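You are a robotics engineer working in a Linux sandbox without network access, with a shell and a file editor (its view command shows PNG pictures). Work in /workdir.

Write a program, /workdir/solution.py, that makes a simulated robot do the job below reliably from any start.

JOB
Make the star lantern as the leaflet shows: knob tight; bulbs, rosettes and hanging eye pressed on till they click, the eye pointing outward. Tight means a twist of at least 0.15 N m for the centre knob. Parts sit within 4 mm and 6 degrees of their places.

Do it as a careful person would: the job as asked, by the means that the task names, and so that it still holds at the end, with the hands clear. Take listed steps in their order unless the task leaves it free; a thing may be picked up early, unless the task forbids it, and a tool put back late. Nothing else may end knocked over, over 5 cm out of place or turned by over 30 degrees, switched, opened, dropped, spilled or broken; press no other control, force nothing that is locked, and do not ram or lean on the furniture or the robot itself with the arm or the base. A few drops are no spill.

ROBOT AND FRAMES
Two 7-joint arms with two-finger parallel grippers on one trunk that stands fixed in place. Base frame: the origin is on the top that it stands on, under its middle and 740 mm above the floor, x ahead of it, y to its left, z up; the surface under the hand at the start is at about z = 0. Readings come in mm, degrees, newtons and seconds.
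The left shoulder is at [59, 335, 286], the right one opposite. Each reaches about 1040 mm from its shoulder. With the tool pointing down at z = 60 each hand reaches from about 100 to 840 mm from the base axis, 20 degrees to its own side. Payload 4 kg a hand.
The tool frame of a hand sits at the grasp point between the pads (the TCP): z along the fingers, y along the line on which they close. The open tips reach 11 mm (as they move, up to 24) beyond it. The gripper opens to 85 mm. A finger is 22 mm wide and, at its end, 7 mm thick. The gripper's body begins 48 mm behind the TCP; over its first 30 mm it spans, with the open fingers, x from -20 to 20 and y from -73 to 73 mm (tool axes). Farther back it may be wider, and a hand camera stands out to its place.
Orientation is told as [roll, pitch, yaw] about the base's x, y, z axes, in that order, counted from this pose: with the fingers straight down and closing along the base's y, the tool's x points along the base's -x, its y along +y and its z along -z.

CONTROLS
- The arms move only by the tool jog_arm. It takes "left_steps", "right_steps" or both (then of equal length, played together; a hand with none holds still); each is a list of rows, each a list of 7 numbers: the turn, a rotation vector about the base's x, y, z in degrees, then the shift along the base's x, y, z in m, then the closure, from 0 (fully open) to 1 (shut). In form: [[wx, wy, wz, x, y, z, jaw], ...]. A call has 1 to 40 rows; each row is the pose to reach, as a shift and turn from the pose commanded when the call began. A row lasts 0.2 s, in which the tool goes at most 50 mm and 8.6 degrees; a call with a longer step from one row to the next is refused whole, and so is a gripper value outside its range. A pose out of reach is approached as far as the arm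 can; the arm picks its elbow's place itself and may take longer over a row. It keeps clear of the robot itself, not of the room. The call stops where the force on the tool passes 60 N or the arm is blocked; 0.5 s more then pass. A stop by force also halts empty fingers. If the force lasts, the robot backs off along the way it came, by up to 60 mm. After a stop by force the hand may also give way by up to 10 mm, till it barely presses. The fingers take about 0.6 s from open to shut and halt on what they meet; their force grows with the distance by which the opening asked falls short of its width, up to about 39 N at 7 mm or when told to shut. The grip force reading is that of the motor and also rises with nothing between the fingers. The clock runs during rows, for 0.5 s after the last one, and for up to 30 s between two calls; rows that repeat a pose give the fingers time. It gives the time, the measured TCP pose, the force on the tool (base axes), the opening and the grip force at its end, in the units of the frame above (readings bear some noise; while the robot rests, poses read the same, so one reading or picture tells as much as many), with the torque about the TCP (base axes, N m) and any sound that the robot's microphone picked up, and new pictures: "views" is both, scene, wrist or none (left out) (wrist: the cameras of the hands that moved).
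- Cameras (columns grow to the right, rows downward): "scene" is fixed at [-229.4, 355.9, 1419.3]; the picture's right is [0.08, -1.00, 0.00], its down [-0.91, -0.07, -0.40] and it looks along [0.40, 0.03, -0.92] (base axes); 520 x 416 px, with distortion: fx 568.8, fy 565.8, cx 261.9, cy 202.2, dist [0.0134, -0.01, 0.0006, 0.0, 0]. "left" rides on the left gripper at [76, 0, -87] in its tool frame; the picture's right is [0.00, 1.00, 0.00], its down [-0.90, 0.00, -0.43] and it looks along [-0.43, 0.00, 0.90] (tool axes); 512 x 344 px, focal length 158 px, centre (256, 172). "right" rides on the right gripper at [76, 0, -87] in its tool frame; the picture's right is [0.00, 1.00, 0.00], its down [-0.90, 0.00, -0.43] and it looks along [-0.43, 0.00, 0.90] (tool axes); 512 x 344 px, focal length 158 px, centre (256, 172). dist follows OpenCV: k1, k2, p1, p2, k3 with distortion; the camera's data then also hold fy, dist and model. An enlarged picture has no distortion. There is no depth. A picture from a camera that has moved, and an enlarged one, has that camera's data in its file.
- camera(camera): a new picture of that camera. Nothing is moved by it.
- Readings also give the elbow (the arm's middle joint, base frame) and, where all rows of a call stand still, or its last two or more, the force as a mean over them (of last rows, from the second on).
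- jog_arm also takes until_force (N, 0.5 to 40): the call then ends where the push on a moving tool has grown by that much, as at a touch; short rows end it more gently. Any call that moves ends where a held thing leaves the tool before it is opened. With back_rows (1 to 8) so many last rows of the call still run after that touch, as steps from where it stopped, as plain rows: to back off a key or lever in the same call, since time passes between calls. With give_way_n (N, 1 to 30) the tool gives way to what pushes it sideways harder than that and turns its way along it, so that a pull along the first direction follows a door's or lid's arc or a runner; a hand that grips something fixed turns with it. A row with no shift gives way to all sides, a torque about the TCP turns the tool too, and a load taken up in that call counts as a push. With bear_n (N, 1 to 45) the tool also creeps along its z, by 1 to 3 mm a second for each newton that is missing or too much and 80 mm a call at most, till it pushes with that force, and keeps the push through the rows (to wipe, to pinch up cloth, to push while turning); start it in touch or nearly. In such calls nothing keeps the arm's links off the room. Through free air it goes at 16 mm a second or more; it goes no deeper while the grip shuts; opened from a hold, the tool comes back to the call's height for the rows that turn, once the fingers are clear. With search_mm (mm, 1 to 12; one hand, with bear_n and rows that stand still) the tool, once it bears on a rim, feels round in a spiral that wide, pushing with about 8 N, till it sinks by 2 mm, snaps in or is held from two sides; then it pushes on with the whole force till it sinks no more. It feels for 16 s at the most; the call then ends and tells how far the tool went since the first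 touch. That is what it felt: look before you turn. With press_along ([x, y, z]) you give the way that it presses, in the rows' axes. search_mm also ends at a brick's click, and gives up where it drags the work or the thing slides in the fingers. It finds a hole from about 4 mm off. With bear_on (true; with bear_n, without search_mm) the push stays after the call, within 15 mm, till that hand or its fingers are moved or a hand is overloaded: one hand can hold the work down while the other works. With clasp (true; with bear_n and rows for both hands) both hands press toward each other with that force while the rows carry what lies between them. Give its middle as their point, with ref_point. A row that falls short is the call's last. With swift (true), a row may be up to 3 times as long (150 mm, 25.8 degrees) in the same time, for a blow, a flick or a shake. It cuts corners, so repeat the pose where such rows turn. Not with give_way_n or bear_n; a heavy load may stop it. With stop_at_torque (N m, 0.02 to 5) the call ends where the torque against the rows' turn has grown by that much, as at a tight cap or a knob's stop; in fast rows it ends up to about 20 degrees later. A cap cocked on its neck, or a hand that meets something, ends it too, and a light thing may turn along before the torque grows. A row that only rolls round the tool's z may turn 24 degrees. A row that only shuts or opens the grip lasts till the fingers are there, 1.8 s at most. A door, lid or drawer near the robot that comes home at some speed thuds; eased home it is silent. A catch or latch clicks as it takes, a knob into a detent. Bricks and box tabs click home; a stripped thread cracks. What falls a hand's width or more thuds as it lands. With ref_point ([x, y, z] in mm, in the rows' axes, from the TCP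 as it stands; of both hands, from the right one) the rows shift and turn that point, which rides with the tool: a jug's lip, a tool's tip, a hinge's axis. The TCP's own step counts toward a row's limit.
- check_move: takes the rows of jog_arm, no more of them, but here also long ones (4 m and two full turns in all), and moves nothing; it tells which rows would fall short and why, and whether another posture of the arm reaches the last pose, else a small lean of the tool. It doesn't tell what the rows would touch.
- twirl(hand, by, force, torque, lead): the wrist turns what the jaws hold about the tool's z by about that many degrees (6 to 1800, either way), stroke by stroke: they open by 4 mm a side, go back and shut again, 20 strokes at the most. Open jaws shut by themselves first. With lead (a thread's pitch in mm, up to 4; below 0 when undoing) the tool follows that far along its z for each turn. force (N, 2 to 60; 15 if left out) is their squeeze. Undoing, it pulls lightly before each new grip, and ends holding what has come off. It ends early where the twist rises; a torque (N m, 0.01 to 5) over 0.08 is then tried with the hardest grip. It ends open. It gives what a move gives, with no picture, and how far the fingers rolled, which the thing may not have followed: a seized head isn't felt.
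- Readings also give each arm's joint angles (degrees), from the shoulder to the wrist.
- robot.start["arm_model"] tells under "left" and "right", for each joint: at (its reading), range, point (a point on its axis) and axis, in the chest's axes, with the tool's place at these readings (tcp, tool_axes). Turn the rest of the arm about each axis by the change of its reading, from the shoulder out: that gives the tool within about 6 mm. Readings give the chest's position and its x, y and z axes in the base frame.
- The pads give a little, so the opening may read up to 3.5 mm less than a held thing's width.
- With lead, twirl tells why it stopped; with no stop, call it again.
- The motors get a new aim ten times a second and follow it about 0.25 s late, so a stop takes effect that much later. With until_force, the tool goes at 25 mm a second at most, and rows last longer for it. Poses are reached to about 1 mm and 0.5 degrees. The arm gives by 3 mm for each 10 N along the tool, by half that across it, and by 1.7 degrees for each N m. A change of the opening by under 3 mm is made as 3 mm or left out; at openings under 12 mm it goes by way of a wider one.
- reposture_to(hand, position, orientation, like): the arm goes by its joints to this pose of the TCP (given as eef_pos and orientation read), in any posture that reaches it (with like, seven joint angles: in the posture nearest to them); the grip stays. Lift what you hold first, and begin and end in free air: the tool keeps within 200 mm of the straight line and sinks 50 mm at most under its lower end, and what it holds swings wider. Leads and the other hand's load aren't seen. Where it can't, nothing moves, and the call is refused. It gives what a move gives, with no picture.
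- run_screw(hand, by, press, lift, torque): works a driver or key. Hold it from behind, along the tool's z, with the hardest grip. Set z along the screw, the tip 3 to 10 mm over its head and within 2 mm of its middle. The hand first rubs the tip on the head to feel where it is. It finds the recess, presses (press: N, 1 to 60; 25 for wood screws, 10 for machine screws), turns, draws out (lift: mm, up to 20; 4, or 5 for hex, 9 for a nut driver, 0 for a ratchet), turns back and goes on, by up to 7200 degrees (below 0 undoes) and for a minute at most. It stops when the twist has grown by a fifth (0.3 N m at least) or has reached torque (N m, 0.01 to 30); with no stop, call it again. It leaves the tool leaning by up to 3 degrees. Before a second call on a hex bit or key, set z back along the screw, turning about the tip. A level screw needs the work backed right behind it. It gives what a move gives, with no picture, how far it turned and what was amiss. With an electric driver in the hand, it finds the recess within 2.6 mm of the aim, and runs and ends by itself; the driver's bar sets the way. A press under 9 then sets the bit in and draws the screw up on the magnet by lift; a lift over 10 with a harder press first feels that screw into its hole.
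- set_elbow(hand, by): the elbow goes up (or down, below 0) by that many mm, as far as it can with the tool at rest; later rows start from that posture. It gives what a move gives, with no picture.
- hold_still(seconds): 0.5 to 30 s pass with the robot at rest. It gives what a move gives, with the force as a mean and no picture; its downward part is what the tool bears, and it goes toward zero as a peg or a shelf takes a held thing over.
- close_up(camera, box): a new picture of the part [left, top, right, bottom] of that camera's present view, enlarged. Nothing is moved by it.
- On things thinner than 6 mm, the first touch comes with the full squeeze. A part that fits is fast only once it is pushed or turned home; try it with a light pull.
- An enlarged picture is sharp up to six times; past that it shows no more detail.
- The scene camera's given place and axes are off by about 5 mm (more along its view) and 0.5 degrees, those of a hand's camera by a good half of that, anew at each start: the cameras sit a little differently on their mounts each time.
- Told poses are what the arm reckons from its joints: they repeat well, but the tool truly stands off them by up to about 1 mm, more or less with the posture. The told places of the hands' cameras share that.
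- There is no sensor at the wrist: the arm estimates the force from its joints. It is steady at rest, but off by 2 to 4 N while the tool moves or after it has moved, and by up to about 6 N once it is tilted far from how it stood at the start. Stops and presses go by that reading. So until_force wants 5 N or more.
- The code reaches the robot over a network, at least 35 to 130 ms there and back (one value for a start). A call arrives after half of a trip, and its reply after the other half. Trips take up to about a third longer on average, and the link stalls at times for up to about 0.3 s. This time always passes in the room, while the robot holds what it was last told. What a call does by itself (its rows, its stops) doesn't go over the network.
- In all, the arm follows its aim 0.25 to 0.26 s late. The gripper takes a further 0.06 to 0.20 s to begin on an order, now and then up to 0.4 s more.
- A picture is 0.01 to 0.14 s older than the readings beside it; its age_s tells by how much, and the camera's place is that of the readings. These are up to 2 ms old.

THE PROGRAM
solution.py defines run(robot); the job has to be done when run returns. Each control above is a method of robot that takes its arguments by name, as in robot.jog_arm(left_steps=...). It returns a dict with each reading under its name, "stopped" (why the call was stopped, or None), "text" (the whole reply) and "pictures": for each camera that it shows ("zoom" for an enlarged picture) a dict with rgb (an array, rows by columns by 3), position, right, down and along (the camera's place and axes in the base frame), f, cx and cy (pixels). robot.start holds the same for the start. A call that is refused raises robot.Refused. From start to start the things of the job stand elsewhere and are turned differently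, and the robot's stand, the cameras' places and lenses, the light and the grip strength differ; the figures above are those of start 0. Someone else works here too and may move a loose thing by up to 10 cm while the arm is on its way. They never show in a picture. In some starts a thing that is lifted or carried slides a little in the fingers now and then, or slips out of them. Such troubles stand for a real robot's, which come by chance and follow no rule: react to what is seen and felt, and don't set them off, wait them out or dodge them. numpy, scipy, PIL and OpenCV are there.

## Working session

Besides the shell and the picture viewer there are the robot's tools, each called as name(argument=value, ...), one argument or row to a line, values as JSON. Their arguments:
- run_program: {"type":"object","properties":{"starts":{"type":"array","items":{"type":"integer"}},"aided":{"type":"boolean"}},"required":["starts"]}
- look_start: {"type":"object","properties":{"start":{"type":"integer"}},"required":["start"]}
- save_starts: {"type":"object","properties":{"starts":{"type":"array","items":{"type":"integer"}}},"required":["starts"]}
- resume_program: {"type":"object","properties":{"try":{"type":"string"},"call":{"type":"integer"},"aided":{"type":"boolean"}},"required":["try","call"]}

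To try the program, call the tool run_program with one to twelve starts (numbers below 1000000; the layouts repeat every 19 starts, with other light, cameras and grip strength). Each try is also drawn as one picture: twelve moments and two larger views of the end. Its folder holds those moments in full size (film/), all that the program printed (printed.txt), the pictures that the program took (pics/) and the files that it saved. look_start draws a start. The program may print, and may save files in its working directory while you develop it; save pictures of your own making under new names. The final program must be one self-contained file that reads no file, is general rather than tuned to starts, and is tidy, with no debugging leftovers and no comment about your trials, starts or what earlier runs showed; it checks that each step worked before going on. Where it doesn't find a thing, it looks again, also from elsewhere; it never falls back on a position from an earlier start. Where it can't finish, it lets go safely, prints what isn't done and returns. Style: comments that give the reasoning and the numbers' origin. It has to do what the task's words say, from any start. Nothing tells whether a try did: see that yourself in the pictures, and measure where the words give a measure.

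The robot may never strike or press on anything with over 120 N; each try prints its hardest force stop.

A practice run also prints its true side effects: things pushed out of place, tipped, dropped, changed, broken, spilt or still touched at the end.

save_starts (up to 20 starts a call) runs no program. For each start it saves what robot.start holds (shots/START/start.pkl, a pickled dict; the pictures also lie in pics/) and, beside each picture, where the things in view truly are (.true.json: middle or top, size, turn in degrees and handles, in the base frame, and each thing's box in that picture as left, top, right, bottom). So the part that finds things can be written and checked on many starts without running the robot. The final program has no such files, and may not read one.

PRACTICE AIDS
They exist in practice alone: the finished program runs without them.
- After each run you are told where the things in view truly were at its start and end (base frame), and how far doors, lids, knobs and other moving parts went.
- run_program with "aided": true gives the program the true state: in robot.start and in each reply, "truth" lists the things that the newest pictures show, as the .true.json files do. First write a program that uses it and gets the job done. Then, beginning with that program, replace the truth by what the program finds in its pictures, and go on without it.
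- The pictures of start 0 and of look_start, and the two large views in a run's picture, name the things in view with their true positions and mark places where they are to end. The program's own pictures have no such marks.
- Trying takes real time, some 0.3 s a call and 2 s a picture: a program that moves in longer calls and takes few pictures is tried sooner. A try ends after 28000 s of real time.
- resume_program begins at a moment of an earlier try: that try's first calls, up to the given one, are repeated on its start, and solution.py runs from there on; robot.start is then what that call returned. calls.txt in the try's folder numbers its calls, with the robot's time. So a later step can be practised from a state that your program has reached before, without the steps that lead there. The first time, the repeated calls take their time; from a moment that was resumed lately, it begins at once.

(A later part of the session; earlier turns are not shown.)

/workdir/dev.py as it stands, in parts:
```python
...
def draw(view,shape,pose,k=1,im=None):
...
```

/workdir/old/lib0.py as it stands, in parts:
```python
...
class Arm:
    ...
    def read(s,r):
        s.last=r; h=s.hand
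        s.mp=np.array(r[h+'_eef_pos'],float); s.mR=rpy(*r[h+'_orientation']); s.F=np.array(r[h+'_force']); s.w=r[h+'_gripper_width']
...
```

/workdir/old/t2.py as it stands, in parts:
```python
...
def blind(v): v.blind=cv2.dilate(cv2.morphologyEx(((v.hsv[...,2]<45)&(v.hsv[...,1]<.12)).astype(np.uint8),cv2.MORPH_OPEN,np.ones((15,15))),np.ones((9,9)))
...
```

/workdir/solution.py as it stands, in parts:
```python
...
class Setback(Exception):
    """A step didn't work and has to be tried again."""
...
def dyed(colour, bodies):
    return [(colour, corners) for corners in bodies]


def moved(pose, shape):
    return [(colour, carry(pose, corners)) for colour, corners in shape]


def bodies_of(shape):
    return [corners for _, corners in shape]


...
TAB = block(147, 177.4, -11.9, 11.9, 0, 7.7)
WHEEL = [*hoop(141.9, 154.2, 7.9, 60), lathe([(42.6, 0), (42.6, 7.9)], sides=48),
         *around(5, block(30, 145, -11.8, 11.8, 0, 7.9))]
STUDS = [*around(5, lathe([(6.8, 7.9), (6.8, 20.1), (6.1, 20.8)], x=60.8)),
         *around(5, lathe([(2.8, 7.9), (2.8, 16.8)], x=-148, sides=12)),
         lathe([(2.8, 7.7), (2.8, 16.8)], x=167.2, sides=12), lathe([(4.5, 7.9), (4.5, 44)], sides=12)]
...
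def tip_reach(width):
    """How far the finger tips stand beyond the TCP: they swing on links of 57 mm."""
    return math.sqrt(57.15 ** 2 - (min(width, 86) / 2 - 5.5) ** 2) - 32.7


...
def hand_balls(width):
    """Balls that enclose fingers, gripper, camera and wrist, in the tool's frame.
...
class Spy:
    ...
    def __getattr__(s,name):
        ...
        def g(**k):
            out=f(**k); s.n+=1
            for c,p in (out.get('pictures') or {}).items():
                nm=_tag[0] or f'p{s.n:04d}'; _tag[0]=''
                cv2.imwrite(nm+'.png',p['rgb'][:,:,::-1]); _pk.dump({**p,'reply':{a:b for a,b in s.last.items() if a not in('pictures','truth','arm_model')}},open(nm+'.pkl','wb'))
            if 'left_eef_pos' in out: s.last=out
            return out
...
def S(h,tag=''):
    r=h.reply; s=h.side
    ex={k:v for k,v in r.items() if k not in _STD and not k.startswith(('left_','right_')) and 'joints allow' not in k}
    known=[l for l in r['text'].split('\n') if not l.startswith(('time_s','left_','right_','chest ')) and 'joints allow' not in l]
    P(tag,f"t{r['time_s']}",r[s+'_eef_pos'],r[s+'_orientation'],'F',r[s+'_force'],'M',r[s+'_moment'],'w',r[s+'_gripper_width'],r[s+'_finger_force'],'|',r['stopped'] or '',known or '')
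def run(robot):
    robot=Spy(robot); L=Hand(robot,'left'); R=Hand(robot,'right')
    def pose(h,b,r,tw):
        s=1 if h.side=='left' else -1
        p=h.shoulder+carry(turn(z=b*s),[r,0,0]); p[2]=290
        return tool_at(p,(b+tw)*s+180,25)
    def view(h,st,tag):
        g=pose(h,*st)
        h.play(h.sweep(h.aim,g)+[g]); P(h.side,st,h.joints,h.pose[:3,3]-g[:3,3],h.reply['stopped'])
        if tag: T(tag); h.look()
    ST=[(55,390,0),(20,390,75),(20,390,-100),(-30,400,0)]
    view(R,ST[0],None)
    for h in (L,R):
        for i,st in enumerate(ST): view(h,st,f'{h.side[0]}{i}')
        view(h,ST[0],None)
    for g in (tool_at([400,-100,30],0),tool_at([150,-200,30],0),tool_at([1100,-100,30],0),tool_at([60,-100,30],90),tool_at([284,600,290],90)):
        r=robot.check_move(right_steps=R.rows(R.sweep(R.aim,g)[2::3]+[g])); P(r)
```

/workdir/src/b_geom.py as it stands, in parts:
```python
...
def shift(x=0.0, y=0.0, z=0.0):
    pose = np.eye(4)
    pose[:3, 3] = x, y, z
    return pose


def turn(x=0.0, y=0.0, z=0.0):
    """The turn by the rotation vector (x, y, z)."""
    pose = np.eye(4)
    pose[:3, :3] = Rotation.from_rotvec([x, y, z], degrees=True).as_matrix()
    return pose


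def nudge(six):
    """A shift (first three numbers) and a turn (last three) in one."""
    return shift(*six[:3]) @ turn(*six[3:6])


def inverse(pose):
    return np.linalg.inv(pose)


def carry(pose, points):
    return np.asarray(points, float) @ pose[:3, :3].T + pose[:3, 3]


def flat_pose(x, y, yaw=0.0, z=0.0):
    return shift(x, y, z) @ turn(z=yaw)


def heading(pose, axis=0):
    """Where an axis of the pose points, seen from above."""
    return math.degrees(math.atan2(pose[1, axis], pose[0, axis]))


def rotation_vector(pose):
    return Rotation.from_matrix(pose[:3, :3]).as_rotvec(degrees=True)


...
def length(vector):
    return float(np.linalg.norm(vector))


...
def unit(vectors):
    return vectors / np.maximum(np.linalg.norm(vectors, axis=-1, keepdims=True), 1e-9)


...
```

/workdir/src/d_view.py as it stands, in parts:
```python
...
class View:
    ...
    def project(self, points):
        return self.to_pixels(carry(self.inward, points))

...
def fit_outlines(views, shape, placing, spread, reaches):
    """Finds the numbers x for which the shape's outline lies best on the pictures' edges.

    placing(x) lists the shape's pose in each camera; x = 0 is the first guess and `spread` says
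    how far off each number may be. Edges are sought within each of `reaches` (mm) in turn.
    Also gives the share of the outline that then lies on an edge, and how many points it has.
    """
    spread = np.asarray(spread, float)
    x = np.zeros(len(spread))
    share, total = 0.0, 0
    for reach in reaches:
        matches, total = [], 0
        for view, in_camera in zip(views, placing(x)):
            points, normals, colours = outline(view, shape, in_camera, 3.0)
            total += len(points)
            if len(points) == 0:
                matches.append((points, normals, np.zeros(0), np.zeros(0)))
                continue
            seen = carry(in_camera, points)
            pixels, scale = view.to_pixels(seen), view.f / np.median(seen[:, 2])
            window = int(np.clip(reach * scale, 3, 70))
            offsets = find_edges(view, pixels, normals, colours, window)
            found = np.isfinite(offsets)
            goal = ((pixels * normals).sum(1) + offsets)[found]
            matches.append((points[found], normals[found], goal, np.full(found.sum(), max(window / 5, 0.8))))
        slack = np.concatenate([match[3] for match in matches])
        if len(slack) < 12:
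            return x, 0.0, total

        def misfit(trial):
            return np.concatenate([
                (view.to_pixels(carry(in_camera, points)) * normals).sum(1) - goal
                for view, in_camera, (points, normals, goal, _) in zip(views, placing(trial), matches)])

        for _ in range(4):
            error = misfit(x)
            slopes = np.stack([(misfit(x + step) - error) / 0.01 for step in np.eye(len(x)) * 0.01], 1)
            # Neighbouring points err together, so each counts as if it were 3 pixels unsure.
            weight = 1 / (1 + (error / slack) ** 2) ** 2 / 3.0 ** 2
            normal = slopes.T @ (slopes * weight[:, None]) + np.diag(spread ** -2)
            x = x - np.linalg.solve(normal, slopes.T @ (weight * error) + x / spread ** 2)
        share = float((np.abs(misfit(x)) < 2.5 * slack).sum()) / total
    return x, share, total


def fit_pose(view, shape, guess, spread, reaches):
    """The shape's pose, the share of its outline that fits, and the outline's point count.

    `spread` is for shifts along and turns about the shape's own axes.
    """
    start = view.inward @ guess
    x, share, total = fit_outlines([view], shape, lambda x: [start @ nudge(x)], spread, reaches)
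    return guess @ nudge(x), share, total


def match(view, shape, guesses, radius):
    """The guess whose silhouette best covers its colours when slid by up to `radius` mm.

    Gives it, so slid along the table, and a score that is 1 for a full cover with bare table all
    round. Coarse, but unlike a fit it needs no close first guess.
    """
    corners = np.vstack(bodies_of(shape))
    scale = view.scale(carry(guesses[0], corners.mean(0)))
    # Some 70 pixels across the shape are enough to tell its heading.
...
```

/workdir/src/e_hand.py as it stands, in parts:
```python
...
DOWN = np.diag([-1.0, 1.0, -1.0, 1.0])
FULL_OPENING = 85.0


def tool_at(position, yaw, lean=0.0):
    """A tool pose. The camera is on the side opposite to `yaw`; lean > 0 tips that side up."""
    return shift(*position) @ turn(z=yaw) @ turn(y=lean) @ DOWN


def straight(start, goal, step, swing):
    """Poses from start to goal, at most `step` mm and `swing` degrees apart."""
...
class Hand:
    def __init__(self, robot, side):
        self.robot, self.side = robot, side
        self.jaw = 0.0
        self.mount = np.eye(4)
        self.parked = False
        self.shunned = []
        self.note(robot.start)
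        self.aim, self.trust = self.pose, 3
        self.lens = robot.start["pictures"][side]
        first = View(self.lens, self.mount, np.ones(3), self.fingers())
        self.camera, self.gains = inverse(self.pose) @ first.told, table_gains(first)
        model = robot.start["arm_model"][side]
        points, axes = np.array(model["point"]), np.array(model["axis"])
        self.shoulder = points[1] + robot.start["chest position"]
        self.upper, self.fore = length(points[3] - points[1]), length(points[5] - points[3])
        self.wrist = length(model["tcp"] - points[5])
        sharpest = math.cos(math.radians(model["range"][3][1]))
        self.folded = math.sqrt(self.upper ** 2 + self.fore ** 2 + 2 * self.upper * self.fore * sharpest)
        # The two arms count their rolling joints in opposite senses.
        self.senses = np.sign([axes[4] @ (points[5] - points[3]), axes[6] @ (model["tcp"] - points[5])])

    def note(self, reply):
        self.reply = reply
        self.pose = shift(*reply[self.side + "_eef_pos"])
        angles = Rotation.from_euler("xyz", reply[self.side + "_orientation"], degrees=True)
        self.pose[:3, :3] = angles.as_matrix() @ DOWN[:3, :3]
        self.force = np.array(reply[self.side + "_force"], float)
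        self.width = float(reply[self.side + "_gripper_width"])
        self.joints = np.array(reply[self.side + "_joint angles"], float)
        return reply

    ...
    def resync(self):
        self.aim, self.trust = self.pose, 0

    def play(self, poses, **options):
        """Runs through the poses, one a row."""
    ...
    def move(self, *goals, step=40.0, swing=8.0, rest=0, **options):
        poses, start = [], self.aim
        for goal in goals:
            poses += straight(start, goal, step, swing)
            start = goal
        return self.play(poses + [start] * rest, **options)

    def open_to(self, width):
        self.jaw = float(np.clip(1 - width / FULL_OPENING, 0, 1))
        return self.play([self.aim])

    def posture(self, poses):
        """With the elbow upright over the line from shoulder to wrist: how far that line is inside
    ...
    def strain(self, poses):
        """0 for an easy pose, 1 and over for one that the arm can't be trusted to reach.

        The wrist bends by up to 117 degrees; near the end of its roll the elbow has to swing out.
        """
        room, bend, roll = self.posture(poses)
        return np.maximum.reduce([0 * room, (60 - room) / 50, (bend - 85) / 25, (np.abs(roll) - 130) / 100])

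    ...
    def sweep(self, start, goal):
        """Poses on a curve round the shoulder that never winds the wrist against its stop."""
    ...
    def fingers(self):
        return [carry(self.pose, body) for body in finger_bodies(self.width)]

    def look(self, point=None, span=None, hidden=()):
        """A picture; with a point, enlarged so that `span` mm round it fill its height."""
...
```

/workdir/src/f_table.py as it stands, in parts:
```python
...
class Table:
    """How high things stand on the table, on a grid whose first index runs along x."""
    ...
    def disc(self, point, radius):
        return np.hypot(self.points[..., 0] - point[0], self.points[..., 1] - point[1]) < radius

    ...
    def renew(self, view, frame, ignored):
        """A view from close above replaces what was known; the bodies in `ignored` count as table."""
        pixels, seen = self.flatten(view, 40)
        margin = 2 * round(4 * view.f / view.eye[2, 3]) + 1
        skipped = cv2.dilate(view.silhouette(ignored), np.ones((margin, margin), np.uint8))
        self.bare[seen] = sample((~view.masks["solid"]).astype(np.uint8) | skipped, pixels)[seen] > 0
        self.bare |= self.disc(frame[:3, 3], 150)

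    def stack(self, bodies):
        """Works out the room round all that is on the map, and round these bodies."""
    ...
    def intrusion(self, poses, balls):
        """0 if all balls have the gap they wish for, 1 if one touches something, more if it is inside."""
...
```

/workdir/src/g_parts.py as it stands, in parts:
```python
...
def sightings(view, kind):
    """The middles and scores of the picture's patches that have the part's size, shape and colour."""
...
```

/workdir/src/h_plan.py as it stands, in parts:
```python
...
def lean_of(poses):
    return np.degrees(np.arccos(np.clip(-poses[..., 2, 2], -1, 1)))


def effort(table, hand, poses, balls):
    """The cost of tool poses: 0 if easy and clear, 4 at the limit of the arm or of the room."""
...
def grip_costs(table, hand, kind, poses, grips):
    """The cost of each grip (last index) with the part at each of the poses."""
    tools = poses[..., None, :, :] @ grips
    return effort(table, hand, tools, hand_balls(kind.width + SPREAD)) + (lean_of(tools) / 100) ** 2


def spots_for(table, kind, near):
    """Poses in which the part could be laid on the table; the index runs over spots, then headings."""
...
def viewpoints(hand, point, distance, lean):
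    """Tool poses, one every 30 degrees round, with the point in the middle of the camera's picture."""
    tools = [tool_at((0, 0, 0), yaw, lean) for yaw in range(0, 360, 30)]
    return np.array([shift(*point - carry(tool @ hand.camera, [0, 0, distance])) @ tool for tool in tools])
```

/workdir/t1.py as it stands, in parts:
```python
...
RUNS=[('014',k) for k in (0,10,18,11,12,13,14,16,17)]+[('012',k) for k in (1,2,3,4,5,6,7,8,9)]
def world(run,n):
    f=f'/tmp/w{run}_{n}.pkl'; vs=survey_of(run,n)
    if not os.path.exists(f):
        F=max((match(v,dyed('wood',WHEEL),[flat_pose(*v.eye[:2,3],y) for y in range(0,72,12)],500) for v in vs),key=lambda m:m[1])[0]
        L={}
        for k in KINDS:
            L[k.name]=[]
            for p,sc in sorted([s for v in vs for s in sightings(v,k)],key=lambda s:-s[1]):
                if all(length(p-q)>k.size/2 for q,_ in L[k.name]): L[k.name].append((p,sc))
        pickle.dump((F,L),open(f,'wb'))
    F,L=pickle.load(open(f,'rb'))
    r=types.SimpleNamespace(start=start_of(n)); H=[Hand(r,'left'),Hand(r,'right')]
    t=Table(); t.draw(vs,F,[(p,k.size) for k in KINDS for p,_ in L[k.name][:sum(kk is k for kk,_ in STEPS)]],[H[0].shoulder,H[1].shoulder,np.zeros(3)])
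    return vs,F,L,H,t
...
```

```bash
cd /workdir && python3 - <<'EOF'
s=open('src/d_view.py').read()
a=s.index('def fit_pose('); b=s.index('def match(view')
s=s[:a]+'''def fit_pose(view, shape, guess, pivot, spread, reaches):
    """The shape's pose and the share of its outline that fits.

    `spread` is for shifts along and turns about the axes of the pose `pivot`.
    """
    before, after = view.inward @ pivot, inverse(pivot) @ guess
    x, share = fit_outlines([view], shape, lambda x: [before @ nudge(x) @ after], spread, reaches)
    return pivot @ nudge(x) @ after, share


'''+s[b:]
s=s.replace("    Also gives the share of the outline that then lies on an edge, and how many points it has.","    Also gives the share of the outline that then lies on an edge.")
s=s.replace("    share, total = 0.0, 0\n","    share = 0.0\n").replace("return x, 0.0, total","return x, 0.0").replace("    return x, share, total","    return x, share")
open('src/d_view.py','w').write(s)

s=open('src/e_hand.py').read()
s=s.replace('''        self.shunned = []
''','''        self.shunned = []
        self.clicked = False
''')
s=s.replace('''        self.reply = reply
''','''        self.reply = reply
        self.clicked |= "heard: snap" in reply["text"]
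''')
s=s.replace('''    def open_to(self, width):
        self.jaw = float(np.clip(1 - width / FULL_OPENING, 0, 1))
        return self.play([self.aim])
''','''    def set_opening(self, width):
        """The fingers follow during the next move."""
        self.jaw = float(np.clip(1 - width / FULL_OPENING, 0, 1))

    def open_to(self, width):
        self.set_opening(width)
        return self.play([self.aim])

    def press(self, force, rows=4, **options):
        """Pushes straight down, however the tool leans."""
        return self.play([self.aim] * rows, bear_n=force, press_along=[0, 0, -1], **options)

    def reaches(self, poses):
        stride = math.ceil(len(poses) / 40)
        rows = self.rows(poses[::-stride][::-1])
        return "fall short" not in self.robot.check_move(**{self.side + "_steps": rows})["text"]

    def station(self, bearing, distance, twist, height=290.0):
        """A pose from which the camera looks straight down; the angles count outward."""
        outward = math.copysign(1, self.shoulder[1])
        x, y, _ = self.shoulder + carry(turn(z=bearing * outward), [distance, 0, 0])
        return tool_at((x, y, height), (bearing + twist) * outward + 180, CAMERA_LEAN)
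''')
s=s.replace('''FULL_OPENING = 85.0
''','''FULL_OPENING = 85.0
# At this lean of the tool its camera looks straight down.
CAMERA_LEAN = 25.0
''')
open('src/e_hand.py','w').write(s)
s=open('src/b_geom.py').read()
s=s.replace('''def rotation_vector(pose):''','''def levelled(pose, z=0.0):
    return flat_pose(*pose[:2, 3], heading(pose), z)


def at_height(pose, z):
    return shift(z=z - pose[2, 3]) @ pose


def rotation_vector(pose):''')
open('src/b_geom.py','w').write(s)
EOF
cat > src/i_work.py <<'EOF'
# ---------------------------------------------------------------------------------------------
# Moving about and keeping track of things
# ---------------------------------------------------------------------------------------------

# Camera stations as bearing, distance and twist from a shoulder. Between them they see round the
# fingers and the robot's posts. The first is out of the other arm's way, and the idle hand waits there.
STATIONS = [(55, 390, 0), (20, 390, 75), (20, 390, -100), (-30, 400, 0)]
CLOSER_STATIONS = [(25, 560, 0), (-10, 520, 60), (-10, 480, -90), (-45, 520, 0), (-45, 360, -90), (30, 330, 90)]


@dataclass
class Load:
    hand: Hand
    kind: Kind
    held: np.ndarray  # the part in the tool's frame

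    @property
    def pose(self):
        return self.hand.pose @ self.held

    @property
    def bodies(self):
        return bodies_of(moved(self.pose, self.kind.shape))


class Workplace:
    """The two hands and what is known of the table, the frame and the loose parts."""

    def __init__(self, robot):
        self.robot = robot
        self.hands = [Hand(robot, "left"), Hand(robot, "right")]
        self.table = Table()
        self.frame = None
        self.mounted = []
        self.loose = {kind: [] for kind in KINDS}
        self.load = None

    def lantern(self):
        """The frame with all that is on it so far."""
        parts = [carry(seat, body) for kind, seat in self.mounted for body in bodies_of(kind.shape)]
        return [("red", TAB), *dyed("solid", WHEEL + STUDS + parts)]

    def restack(self):
        self.table.stack(bodies_of(moved(levelled(self.frame), self.lantern())))

    def is_mounted(self, kind, point):
        return any(own is kind and length(kind.middle(self.frame @ seat) - point) < 25 for own, seat in self.mounted)

    def check_load(self):
        if self.load and abs(self.load.hand.width - self.load.kind.width) > 4:
            raise Setback("it slipped out of the fingers")

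    def routes(self, hand, goal):
        """Ways straight up, round the shoulder and straight down, the lowest and easiest first."""
        balls = hand_balls(max(hand.width, FULL_OPENING * (1 - hand.jaw)))
        if self.load and self.load.hand is hand:
            corners = carry(self.load.held, np.vstack(bodies_of(self.load.kind.shape)))
            balls = np.vstack([balls, [(*corner, 0, 10) for corner in corners[::len(corners) // 30 + 1]]])
        dip = max((balls[:, 3] - balls[:, :3] @ pose[2, :3]).max() for pose in (hand.aim, goal))
        lowest = max(hand.aim[2, 3], goal[2, 3], Table.LOW + 12 + dip)
        routes = []
        for rise in (0, 40, 80, 130, 180, 240):
            up, over = at_height(hand.aim, lowest + rise), at_height(goal, lowest + rise)
            level = hand.sweep(up, over)
            cost = effort(self.table, hand, np.array(level), balls).max() + rise / 300
            routes.append((cost, straight(hand.aim, up, 30, 8) + level + straight(over, goal, 30, 8) + [goal]))
        return [route for _, route in sorted(routes, key=lambda entry: entry[0])]

    def follow_route(self, hand, goal):
        """Goes to the goal if the arm can follow one of the best routes there."""
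        route = next((route for route in self.routes(hand, goal)[:3] if hand.reaches(route)), None)
        if route is None:
            return False
        hand.parked = False
        stopped = hand.play(route)["stopped"]
        self.check_load()
        if stopped:
            raise Setback("the arm was stopped on its way")
        return length(hand.pose[:3, 3] - goal[:3, 3]) < 4

    def travel(self, hand, goal):
        for other in self.hands:
            if other is not hand:
                self.park(other)
        # Where the arm can't get there as it stands, it may from the easy posture in front of it.
        if not (self.follow_route(hand, goal)
                or self.follow_route(hand, hand.station(0, 420, 0, 220)) and self.follow_route(hand, goal)):
            hand.shunned.append(goal)
            raise Setback("the arm couldn't reach")

    def park(self, hand):
        if not hand.parked:
            hand.set_opening(FULL_OPENING)
            goal = hand.station(*STATIONS[0])
            if not self.follow_route(hand, goal):
                hand.move(at_height(hand.aim, goal[2, 3]))
                hand.play(hand.sweep(hand.aim, goal))
            hand.parked = True

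    def go_over(self, point, distance, hands, avoid=None):
        """Brings a camera over the point, with another turn than the pose `avoid`. Gives its hand."""
        choices = []
        for hand in hands:
            for lean in (CAMERA_LEAN, 5, 45):
                poses = viewpoints(hand, point, distance, lean)
                swing = np.abs(hand.posture(poses)[2] - hand.posture(hand.aim)[2])
                cost = effort(self.table, hand, poses, hand_balls(FULL_OPENING)) + swing / 600
                # The hand that can reach down there is likely to be the one that takes the part.
                cost += abs(lean - CAMERA_LEAN) / 50 + 0.5 * hand.parked
                cost += 0.7 * min(hand.strain(viewpoints(hand, point, 130, 0)).min(), 1)
                if avoid is not None:
                    cost += 3 * ((poses[:, :3, :3] * avoid[:3, :3]).sum((1, 2)) > 1.5)
                choices.append((cost.min(), hand, poses[cost.argmin()]))
        _, hand, pose = min(choices, key=lambda choice: choice[0])
        if not self.load:
            hand.set_opening(FULL_OPENING)
        self.travel(hand, pose)
        return hand

    def first_survey(self):
        """Maps the table from above all that may stand on it."""
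        views = []
        for hand in self.hands:
            hand.play(hand.sweep(hand.aim, hand.station(*STATIONS[0])))
        for hand in self.hands:
            for station in STATIONS:
                goal = hand.station(*station)
                hand.play(hand.sweep(hand.aim, goal) + [goal])
                views.append(hand.look())
            hand.play(hand.sweep(hand.aim, hand.station(*STATIONS[0])))
            hand.parked = True
        self.frame, score = max((match(view, dyed("wood", WHEEL), [flat_pose(*view.eye[:2, 3], yaw)
                                                                   for yaw in range(0, 72, 9)], 500)
                                 for view in views), key=lambda found: found[1])
        if score < 0.35:
            raise Setback("the frame isn't in sight")
        parts = [(point, kind.size) for kind in KINDS for point in self.note_sightings(kind, views)]
        self.table.draw(views, self.frame, parts, [np.zeros(3), *(hand.shoulder for hand in self.hands)])
        self.restack()

    def search_table(self, kind, closer):
        """Looks over the whole table again; if `closer`, from lower down and from other places."""
        views = []
        for hand in self.hands:
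            hand.set_opening(FULL_OPENING)
            for station in CLOSER_STATIONS if closer else STATIONS:
                goal = hand.station(*station, 170 if closer else 290)
                if effort(self.table, hand, goal, hand_balls(FULL_OPENING)) < 2:
                    self.travel(hand, goal)
                    views.append(hand.look())
        self.note_sightings(kind, views)

    def note_sightings(self, kind, views):
        """Lists the likeliest places of such parts, two more than there are. Gives those without the two."""
        places = []
        for point, _ in sorted((seen for view in views for seen in sightings(view, kind)), key=lambda seen: -seen[1]):
            if not self.is_mounted(kind, point) and all(length(point - other) > kind.size / 2 for other in places):
                places.append(point)
        missing = sum(own is kind for own, _ in STEPS[len(self.mounted):])
        self.loose[kind] = places[:missing + 2]
        return places[:missing]

    def fit_frame(self, hand):
        """Measures the frame from where the hand is; False if it isn't where it was.

        Its height and tilt are fitted too: that takes up the arm's own errors in this posture.
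        """
        view = hand.look(hidden=self.load.bodies if self.load else ())
        guess = levelled(self.frame)
        pose, share = fit_pose(view, self.lantern(), guess, guess, (8, 8, 1.5, 0.4, 0.4, 4), (10, 5, 2.5, 1.2, 1))
        if share > 0.45:
            self.frame = pose
        return share > 0.45

    def find_frame(self, hands, headings=range(-30, 31, 6)):
        """Seeks the frame from above, within reach of someone's push from where it last was."""
        last = None
        for _ in range(3):
            hand = self.go_over(self.frame[:3, 3], 330, hands, last)
            view = hand.look(hidden=self.load.bodies if self.load else ())
            guesses = [levelled(self.frame) @ turn(z=yaw) for yaw in headings]
            self.frame, _ = match(view, self.lantern(), guesses, 140)
            if self.fit_frame(hand):
                self.table.renew(view, self.frame, bodies_of(moved(self.frame, self.lantern())))
                return self.restack()
            last = hand.pose
        raise Setback("the frame isn't in sight")

    def calibrate(self, hand):
        """Finds how the camera sits on the hand: seen from several sides, the frame must stay in one place."""
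        line = self.frame[:3, 3] - hand.shoulder * [1, 1, 0]
        point = self.frame[:3, 3] + unit(line) * (np.clip(length(line), 380, 560) - length(line))
        goals = []
        for lean in (45, 0):
            poses = viewpoints(hand, point, 240, lean)
            poses = poses[effort(self.table, hand, poses, hand_balls(FULL_OPENING)) < 0.3]
            poses = poses[np.argsort(hand.posture(poses)[2] * (1 if lean else -1))]
            goals += list(poses[[0, len(poses) // 2, -1]]) if len(poses) > 2 else []
        views = []
        for goal in goals:
            self.travel(hand, goal)
            views.append(hand.look())
        if len(views) > 3:
            frame = levelled(self.frame)
            # The mounts are told to be off by about 3 mm and 0.3 degrees.
            x, share = fit_outlines(
                views, self.lantern(),
                lambda x: [inverse(view.told @ nudge(x[3:])) @ frame @ flat_pose(*x[:3]) for view in views],
                (8, 8, 4, 3, 3, 3, 0.4, 0.4, 0.4), (10, 6, 4, 2, 1, 1))
            if share < 0.45:
                raise Setback("the frame has moved")
            hand.mount, self.frame = nudge(x[3:]), frame @ flat_pose(*x[:3])

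    def measure_lying(self, view, kind, guess):
        """The exact pose of a part that lies on the table close to the guess, or None."""
        pivot = shift(*kind.middle(guess))
        pose, share = fit_pose(view, kind.solid, guess, pivot, (6, 6, 0.01, 0.01, 0.01, 10), (7, 4, 2, 1.5))
        return pose if share > 0.5 else None

    def inspect(self, kind, point):
        """The pose of the part at or, if it has been moved, near that point; None if there is none."""
        last = None
        for _ in range(2):
            hand = self.go_over(point, 260, self.hands, last)
            whole, last = hand.look(), hand.pose
            others = [place for place, _ in sorted(sightings(whole, kind), key=lambda seen: -seen[1])
                      if 15 < length(place - point) < 150 and not self.is_mounted(kind, place)]
            for place in [point, *others[:3]]:
                view = hand.look(place, kind.size + 70)
                guess, score = locate(view, kind, place, 20)
                pose = self.measure_lying(view, kind, guess) if score > 0.55 else None
                if pose is not None:
                    bodies = bodies_of(moved(pose, kind.shape) + moved(self.frame, self.lantern()))
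                    self.table.renew(whole, self.frame, bodies)
                    self.restack()
                    return pose
        return None

    def find(self, kind):
        """The pose of a loose part of that kind."""
        for search in range(3):
            if search:
                self.search_table(kind, closer=search > 1)
            while self.loose[kind]:
                pose = self.inspect(kind, self.loose[kind][0])
                self.loose[kind].pop(0)
                if pose is not None:
                    middle = kind.middle(pose)
                    self.loose[kind] = [middle] + [place for place in self.loose[kind] if length(place - middle) > 15]
                    return pose
        raise Setback("it isn't in sight")


EOF
cat > src/j_job.py <<'EOF'
# ---------------------------------------------------------------------------------------------
# The job
# ---------------------------------------------------------------------------------------------

class Job(Workplace):
    def take(self, kind, plan):
        hand = plan.hand
        hand.set_opening(kind.width + SPREAD)
        self.travel(hand, shift(z=30) @ plan.start @ plan.grip)
        pose = self.measure_lying(hand.look(kind.middle(plan.start), kind.size + 30), kind, plan.start)
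        if pose is None:
            raise Setback("it has been moved")
        goal = pose @ plan.grip
        hand.move(shift(z=22) @ goal, rest=1)
        hand.move(goal, step=5, rest=1, until_force=8)
        if hand.pose[2, 3] > goal[2, 3] + 2.5:
            raise Setback("the fingers came down on something")
        hand.open_to(0)
        if abs(hand.width - kind.width) > 2.5:
            hand.open_to(kind.width + SPREAD)
            raise Setback("the fingers missed it")
        # The fingers push it to their middle.
        held = inverse(hand.pose) @ pose
        self.load = Load(hand, kind, shift(y=-held[1, 3]) @ held)
        hand.move(shift(z=35) @ hand.aim, step=12, rest=1)
        self.check_load()
        self.measure_load(kind.solid)

    def measure_load(self, shape):
        """Measures how the part sits in the fingers."""
        hand, kind = self.load.hand, self.load.kind
        view = hand.look(kind.middle(self.load.pose), kind.size + 25)
        pivot = hand.pose @ shift(z=tip_reach(kind.width) - kind.depth)
        pose, share = fit_pose(view, shape, self.load.pose, pivot, (2, 1, 0.5, 0.5, 2, 3), (4, 2, 1.2, 1))
        if share > 0.4:
            self.load.held = inverse(hand.pose) @ pose
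        return share > 0.4

    def let_go(self, hand, kind):
        self.load = None
        hand.open_to(kind.width + SPREAD)
        hand.move(shift(z=35) @ hand.aim, step=12, rest=1)

    def put_down(self, spot):
        hand, kind = self.load.hand, self.load.kind
        goal = spot @ inverse(self.load.held)
        self.travel(hand, shift(z=8) @ goal)
        hand.move(shift(z=-3) @ goal, step=2, until_force=6)
        self.loose[kind][:1] = [kind.middle(spot)]
        self.let_go(hand, kind)

    def height_over(self, seat):
        return (inverse(self.frame @ seat) @ self.load.pose)[2, 3]

    def insert(self, seat):
        """Brings the load over its socket, post or peg and lowers it till it rests."""
        hand, kind = self.load.hand, self.load.kind

        def tool(height):
            return self.frame @ shift(z=height) @ seat @ inverse(self.load.held)

        for _ in range(3):
            self.travel(hand, tool(kind.mouth + 20))
            if not self.fit_frame(hand):
                self.find_frame([hand])
                continue
            behind = dyed(None, bodies_of(moved(inverse(self.load.pose) @ self.frame, self.lantern())))
            self.measure_load(behind + kind.solid if kind.size > 100 else kind.shape)
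            hand.move(tool(kind.mouth + 4), step=8, rest=1)
            hand.clicked = False
            hand.move(tool(kind.rest - 3), step=1.5, until_force=6)
            # Feeling round for the hole drags the frame along if the part is already in it.
            for _ in range(2):
                self.check_load()
                if self.height_over(seat) > kind.rest + 3:
                    hand.press(7, rows=2, search_mm=4)
            if self.height_over(seat) <= kind.rest + 3:
                return
        raise Setback("it wouldn't go on")

    def press_home(self, hand):
        for force in (14, 18, 22, 26):
            if not hand.clicked:
                hand.press(force)

    def screw_tight(self, hand):
        for _ in range(10):
            reply = hand.note(self.robot.twirl(hand=hand.side, by=360, lead=1.0, torque=0.25))
            hand.resync()
            hand.set_opening(hand.width)
            if reply["stopped"]:
                break
        hand.open_to(0)
        for _ in range(3):
            hand.move(hand.aim @ turn(z=12), swing=2, bear_n=8, stop_at_torque=0.3)

    def check_seated(self, hand, kind, seat):
        self.fit_frame(hand)
        due = self.frame @ seat
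        behind = dyed(None, bodies_of(moved(inverse(seat), self.lantern())))
        view = hand.look(kind.middle(due), kind.size + 25)
        pose, share = fit_pose(view, behind + kind.solid if kind.size > 100 else kind.shape, due, due,
                               (1, 1, 2, 2, 2, 3), (4, 2, 1.2, 1))

    def mount(self, kind, seat):
        for _ in range(3):
            pose = self.find(kind)
            plan = choose_plan(self.table, self.hands, kind, pose, levelled(self.frame) @ seat)
            self.take(kind, plan)
            if plan.direct:
                break
            self.put_down(plan.goal)
        else:
            raise Setback("no grip suits it")
        seat = inverse(levelled(self.frame)) @ plan.goal
        self.insert(seat)
        if kind is CENTRE_KNOB:
            self.screw_tight(plan.hand)
        elif kind.rest > 0:
            self.press_home(plan.hand)
        self.let_go(plan.hand, kind)
        self.loose[kind].pop(0)
        self.check_seated(plan.hand, kind, seat)
        self.mounted.append((kind, seat))
        self.restack()

    def recover(self):
        """After a setback: lays down what is still held, and notes where to look for what isn't."""
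        if not self.load:
            return
        hand, kind = self.load.hand, self.load.kind
        if abs(hand.width - kind.width) > 4:
            self.loose[kind][:1] = [kind.middle(self.load.pose) * [1, 1, 0] + [0, 0, 8]]
            self.load = None
            return
        spots = spots_for(self.table, kind, self.load.pose[:3, 3])
        if not kind.upright:
            # It has to be laid down with the same side up as it was taken.
            across = inverse(self.load.held)[:3, 1]
            spots = np.concatenate([spots @ turn(z=math.degrees(math.atan2(across[1], across[0])) + yaw)
                                    for yaw in (90, -90)], 1)
        costs = grip_costs(self.table, hand, kind, spots, inverse(self.load.held)[None])[..., 0]
        costs += np.linspace(0, 0.5, len(spots))[:, None]
        self.put_down(spots[np.unravel_index(costs.argmin(), costs.shape)])

    def persist(self, what, step, *arguments):
        """Tries the step until it works; False if it doesn't."""
        for _ in range(6):
            try:
                self.recover()
                step(*arguments)
                return True
            except Setback as setback:
                print(f"{what}: {setback}")
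        return False

    def prepare(self):
        self.first_survey()
        self.find_frame(self.hands, range(0, 360, 6))
        for hand in sorted(self.hands, key=lambda hand: hand.parked):
            self.calibrate(hand)

    def build(self):
        if self.persist("frame", self.prepare):
            for kind, seat in STEPS:
                if not self.persist(kind.name, self.mount, kind, seat):
                    break
        for hand in self.hands:
            self.park(hand)


def run(robot):
    Job(robot).build()
EOF
cat > devrun.py <<'EOF'


# ---- dev only ----
import pickle as _pk, time as _tm
_lg=open('log.txt','w')
np.set_printoptions(precision=1,suppress=True,linewidth=200)
def P(*a): print(*a,file=_lg,flush=True)
_st={'n':0,'job':None,'pic':''}
class Spy:
    def __init__(s,r): s.r=r; s.start=r.start; s.Refused=r.Refused; s.last=r.start
    def __getattr__(s,name):
        f=getattr(s.r,name)
        def g(**k):
            out=f(**k); _st['n']+=1
            for c,p in (out.get('pictures') or {}).items():
                nm=_st['pic']=f"p{_st['n']:04d}"; j=_st['job']
                q={a:b for a,b in p.items()}; q['rgb']=cv2.imencode('.png',p['rgb'])[1]
                q['reply']={a:b for a,b in s.last.items() if a not in('pictures','truth','arm_model')}; q['side']=k['camera']
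                if j:
                    h=j.hands[k['camera']=='right']; q.update(mount=h.mount,gains=h.gains,frame=j.frame,mounted=[(a.name,b) for a,b in j.mounted],load=j.load and (j.load.kind.name,j.load.held))
                _pk.dump(q,open(nm+'.pkl','wb'))
            if name=='check_move' and 'fall short' in out['text']: P('   short:',out['text'][:230])
            if 'left_eef_pos' in out:
                s.last=out; sd=k.get('hand') or ('left' if 'left_steps' in k else 'right')
                opt={a:b for a,b in k.items() if not a.endswith('_steps') and a not in('press_along','hand')}
                ex=[l for l in out['text'].split('\n') if not l.startswith(('time_s','left_','right_','chest ','stopped')) and 'joints allow' not in l]
                if opt or out['stopped'] or ex:
                    j=_st['job']; h=''
                    if j and j.load and _st.get('seat') is not None:
                        j.load.hand.note(out); h=(inverse(j.frame@_st['seat'])@j.load.pose)[:3,3]
                    P(f"   c{_st['n']} t{out['time_s']:.0f}",name[:5],opt,h,'F',out[sd+'_force'],'Mz',out[sd+'_moment'][2],'w',out[sd+'_gripper_width'],out[sd+'_finger_force'],(out['stopped'] or '')[:130].replace('the force on the tool changed by as much as was asked; the commanded pose now lies on the row','touch'),ex or '')
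            return out
        return g
def six(a,b):
    d=inverse(a)@b; return np.r_[d[:3,3],rotation_vector(d)]
import inspect as _in
_fp=fit_pose
def fit_pose(view,shape,guess,pivot,spread,reaches):
    p,s=_fp(view,shape,guess,pivot,spread,reaches); d=inverse(pivot)@p@inverse(guess)@pivot
    P('  ',_st['pic'],_in.stack()[1].function,f'{s:.2f}',np.r_[d[:3,3],rotation_vector(d)]); return p,s
_fo=fit_outlines
def fit_outlines(views,*a):
    x,s=_fo(views,*a)
    if len(views)>1: P('   calib',len(views),f'{s:.2f}',np.round(x,2).tolist())
    return x,s
_lo=locate
def locate(view,kind,point,radius):
    p,s=_lo(view,kind,point,radius)
    if _in.stack()[1].function!='sightings': P('  ',_st['pic'],'locate',point[:2],f'{s:.2f}',kind.middle(p)[:2])
    return p,s
_cp=choose_plan
def choose_plan(table,hands,kind,pose,seat):
    p=_cp(table,hands,kind,pose,seat); h=p.hand; b=hand_balls(kind.width+SPREAD)
    f=lambda T:f'lean {lean_of(T):.0f} post {np.array(h.posture(T)).round()} str {h.strain(T):.2f} intr {table.intrusion(T,b):.2f}'
    P(f'   plan {p.cost:.2f}',h.side,'direct' if p.direct else f'RELAY {p.goal[:2,3]}','|',f(p.start@p.grip),'|',f(p.goal@p.grip)); return p
_mo=Job.mount
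def _mount(s,kind,seat):
    _st['seat']=None; P(f"== {len(s.mounted)} {kind.name} c{_st['n']} t{s.robot.last['time_s']:.0f} frame",s.frame[:2,3],f'{heading(s.frame):.1f}')
    _pk.dump(dict(frame=s.frame,mounted=[(KINDS.index(k),q) for k,q in s.mounted],loose=[s.loose[k] for k in KINDS],hands=[(h.mount,h.gains,h.parked,h.jaw,h.aim) for h in s.hands],table=(np.packbits(s.table.bare),np.packbits(s.table.foreign),cv2.imencode('.png',s.table.tall.astype(np.uint16))[1])),open(f"state{_st['n']}.pk",'wb'))
    try: return _mo(s,kind,seat)
    except Setback as e: P('   SETBACK',f"c{_st['n']}",e); raise
Job.mount=_mount
_ins=Job.insert
def _insert(s,seat): _st['seat']=seat; return _ins(s,seat)
Job.insert=_insert
_run=run
def run(robot):
    import os
    global Job
    spy=Spy(robot); J=Job
    if 'arm_model' not in robot.start:
        d,n=open('/workdir/resume.txt').read().split(); now=robot.start
        spy.start=_pk.load(open(f"/workdir/shots/{int(d.split('start')[1])%19}/start.pkl",'rb')); spy.last=now; _st['n']=int(n)
        q=_pk.load(open(f'/workdir/runs/{d}/state{n}.pk','rb')); j=J(spy); _st['job']=j
        j.frame=q['frame']; j.mounted=[(KINDS[k],p) for k,p in q['mounted']]; j.loose=dict(zip(KINDS,q['loose']))
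        for h,v in zip(j.hands,q['hands']): h.note(now); h.mount,h.gains,h.parked,h.jaw,h.aim=v
        t=j.table; t.bare,t.foreign=(np.unpackbits(b)[:t.bare.size].reshape(t.bare.shape)>0 for b in q['table'][:2]); t.tall=cv2.imdecode(q['table'][2],-1).astype(float); j.restack()
        j.prepare=lambda:None
    else:
        j=J(spy); _st['job']=j
    Job=lambda r:j
    try: _run(spy)
    finally: P('END',len(j.mounted),f"c{_st['n']} t{spy.last['time_s']:.0f}",'frame',j.frame[:2,3],f'{heading(j.frame):.1f}','cpu',round(_tm.process_time()))
EOF
sed -i 's/            for kind, seat in STEPS:/            for kind, seat in STEPS[len(self.mounted):]:/' src/j_job.py
cat > mk.sh <<'EOF'
#!/bin/bash
# mk.sh : library + dev helpers -> solution.py ; mk.sh final : library alone
cd /workdir
if [ "$1" = final ]; then cat src/[a-y]*.py > solution.py; else cat src/[a-y]*.py devrun.py $1 > solution.py; fi
python3 -m py_compile solution.py
EOF
./mk.sh; cat > t4.py <<'EOF'
from t1 import *
# offline plans from truth
NM={'yellow star point':YELLOW_POINT,'red star point':RED_POINT,'green star point':GREEN_POINT,'fairy bulb':BULB,'centre flower':CENTRE_FLOWER,'white rosette':WHITE_ROSETTE}
for run,n in RUNS[:9:2]+[('012',3)]:
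    vs,F,L,H,t=world(run,n); done=[]; line=f'{n}:'; t0=time.time()
    for k,seat in STEPS:
        if not L[k.name]: continue
        p,_=L[k.name].pop(0)
        v=min((v for v in vs if (lambda q:(q>10).all() and (q<[500,330]).all() and not v.blind[int(q[1]),int(q[0])])(v.project(p))),key=lambda v:length(v.eye[:2,3]-p[:2]))
        X,sc=locate(v,k,p,10); t.bare|=t.disc(p,k.size/2+3)
        t.stack([carry(F,b) for b in WHEEL+STUDS+[TAB]+done])
        pl=choose_plan(t,H,k,X,F@seat); done+=[carry(seat,b) for b in bodies_of(k.shape)]
        line+=f' {k.name[0]}{pl.hand.side[0].upper()}{"" if pl.direct else "*"}{pl.cost:.1f}/{lean_of(pl.start@pl.grip):.0f}'
    print(line,round(time.time()-t0))
EOF
python3 t4.py
```

```text
0: yL0.1/20 rL0.1/0 rL0.1/0 gL0.2/20 gL0.2/20 bR1.9/35 bR*5.4/20 bL0.7/35 bL*23.3/20 bL1.2/55 fL0.3/20 kL0.1/0 rL0.0/0 rL0.0/0 rL0.2/20 rR0.0/0 rL0.2/20 eL0.9/20 2
18: yL0.1/20 rL0.1/0 rL0.1/0 gL0.1/20 gL0.1/0 bR1.8/35 bL0.8/35 bL*2.0/0 bL1.1/55 bL0.6/55 fR0.6/20 kL0.0/0 rL0.0/0 rL0.0/0 rL0.0/0 rL0.0/0 rR0.0/0 eR1.1/35 2
12: yR0.1/0 rL0.1/0 rL0.1/0 gL0.1/0 gR0.0/0 bR*2.0/0 bR*2.1/20 bR*2.1/20 bR0.7/35 bL*23.8/55 fR0.2/20 kL0.3/0 rR0.0/0 rR0.0/0 rR0.0/0 rL0.1/20 rL0.0/0 eR0.2/20 2
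14: yR0.3/0 rL0.4/35 rL0.1/0 gR0.1/0 gL0.1/0 bR*2.0/0 bR*21.5/55 bR*2.0/0 bR*5.8/20 bL*23.3/20 fR0.5/20 kL0.0/0 rR0.0/0 rR0.0/0 rR0.0/0 rR0.1/20 rR0.2/20 eR0.2/20 2
17: yR0.1/0 rL0.1/0 rL0.0/0 gL0.1/0 gR0.0/0 bR*2.0/0 bL*2.0/0 bR*2.7/20 bR*2.0/0 bR*2.0/0 fR0.3/20 kR0.0/0 rR0.0/0 rR0.0/0 rL0.0/0 rR0.0/0 rL0.2/20 eL0.1/20 2
3: yL8.9/20 rL0.1/0 rL0.1/0 gL0.1/0 gL0.8/20 bR*2.0/0 bL0.6/55 bR*6.5/20 bR*5.6/0 bR1.1/35 fL0.3/20 kR*49.4/20 rL0.0/0 rL0.0/0 rL0.0/0 rR1.4/20 rL4.1/20 eL9.7/20 3
```

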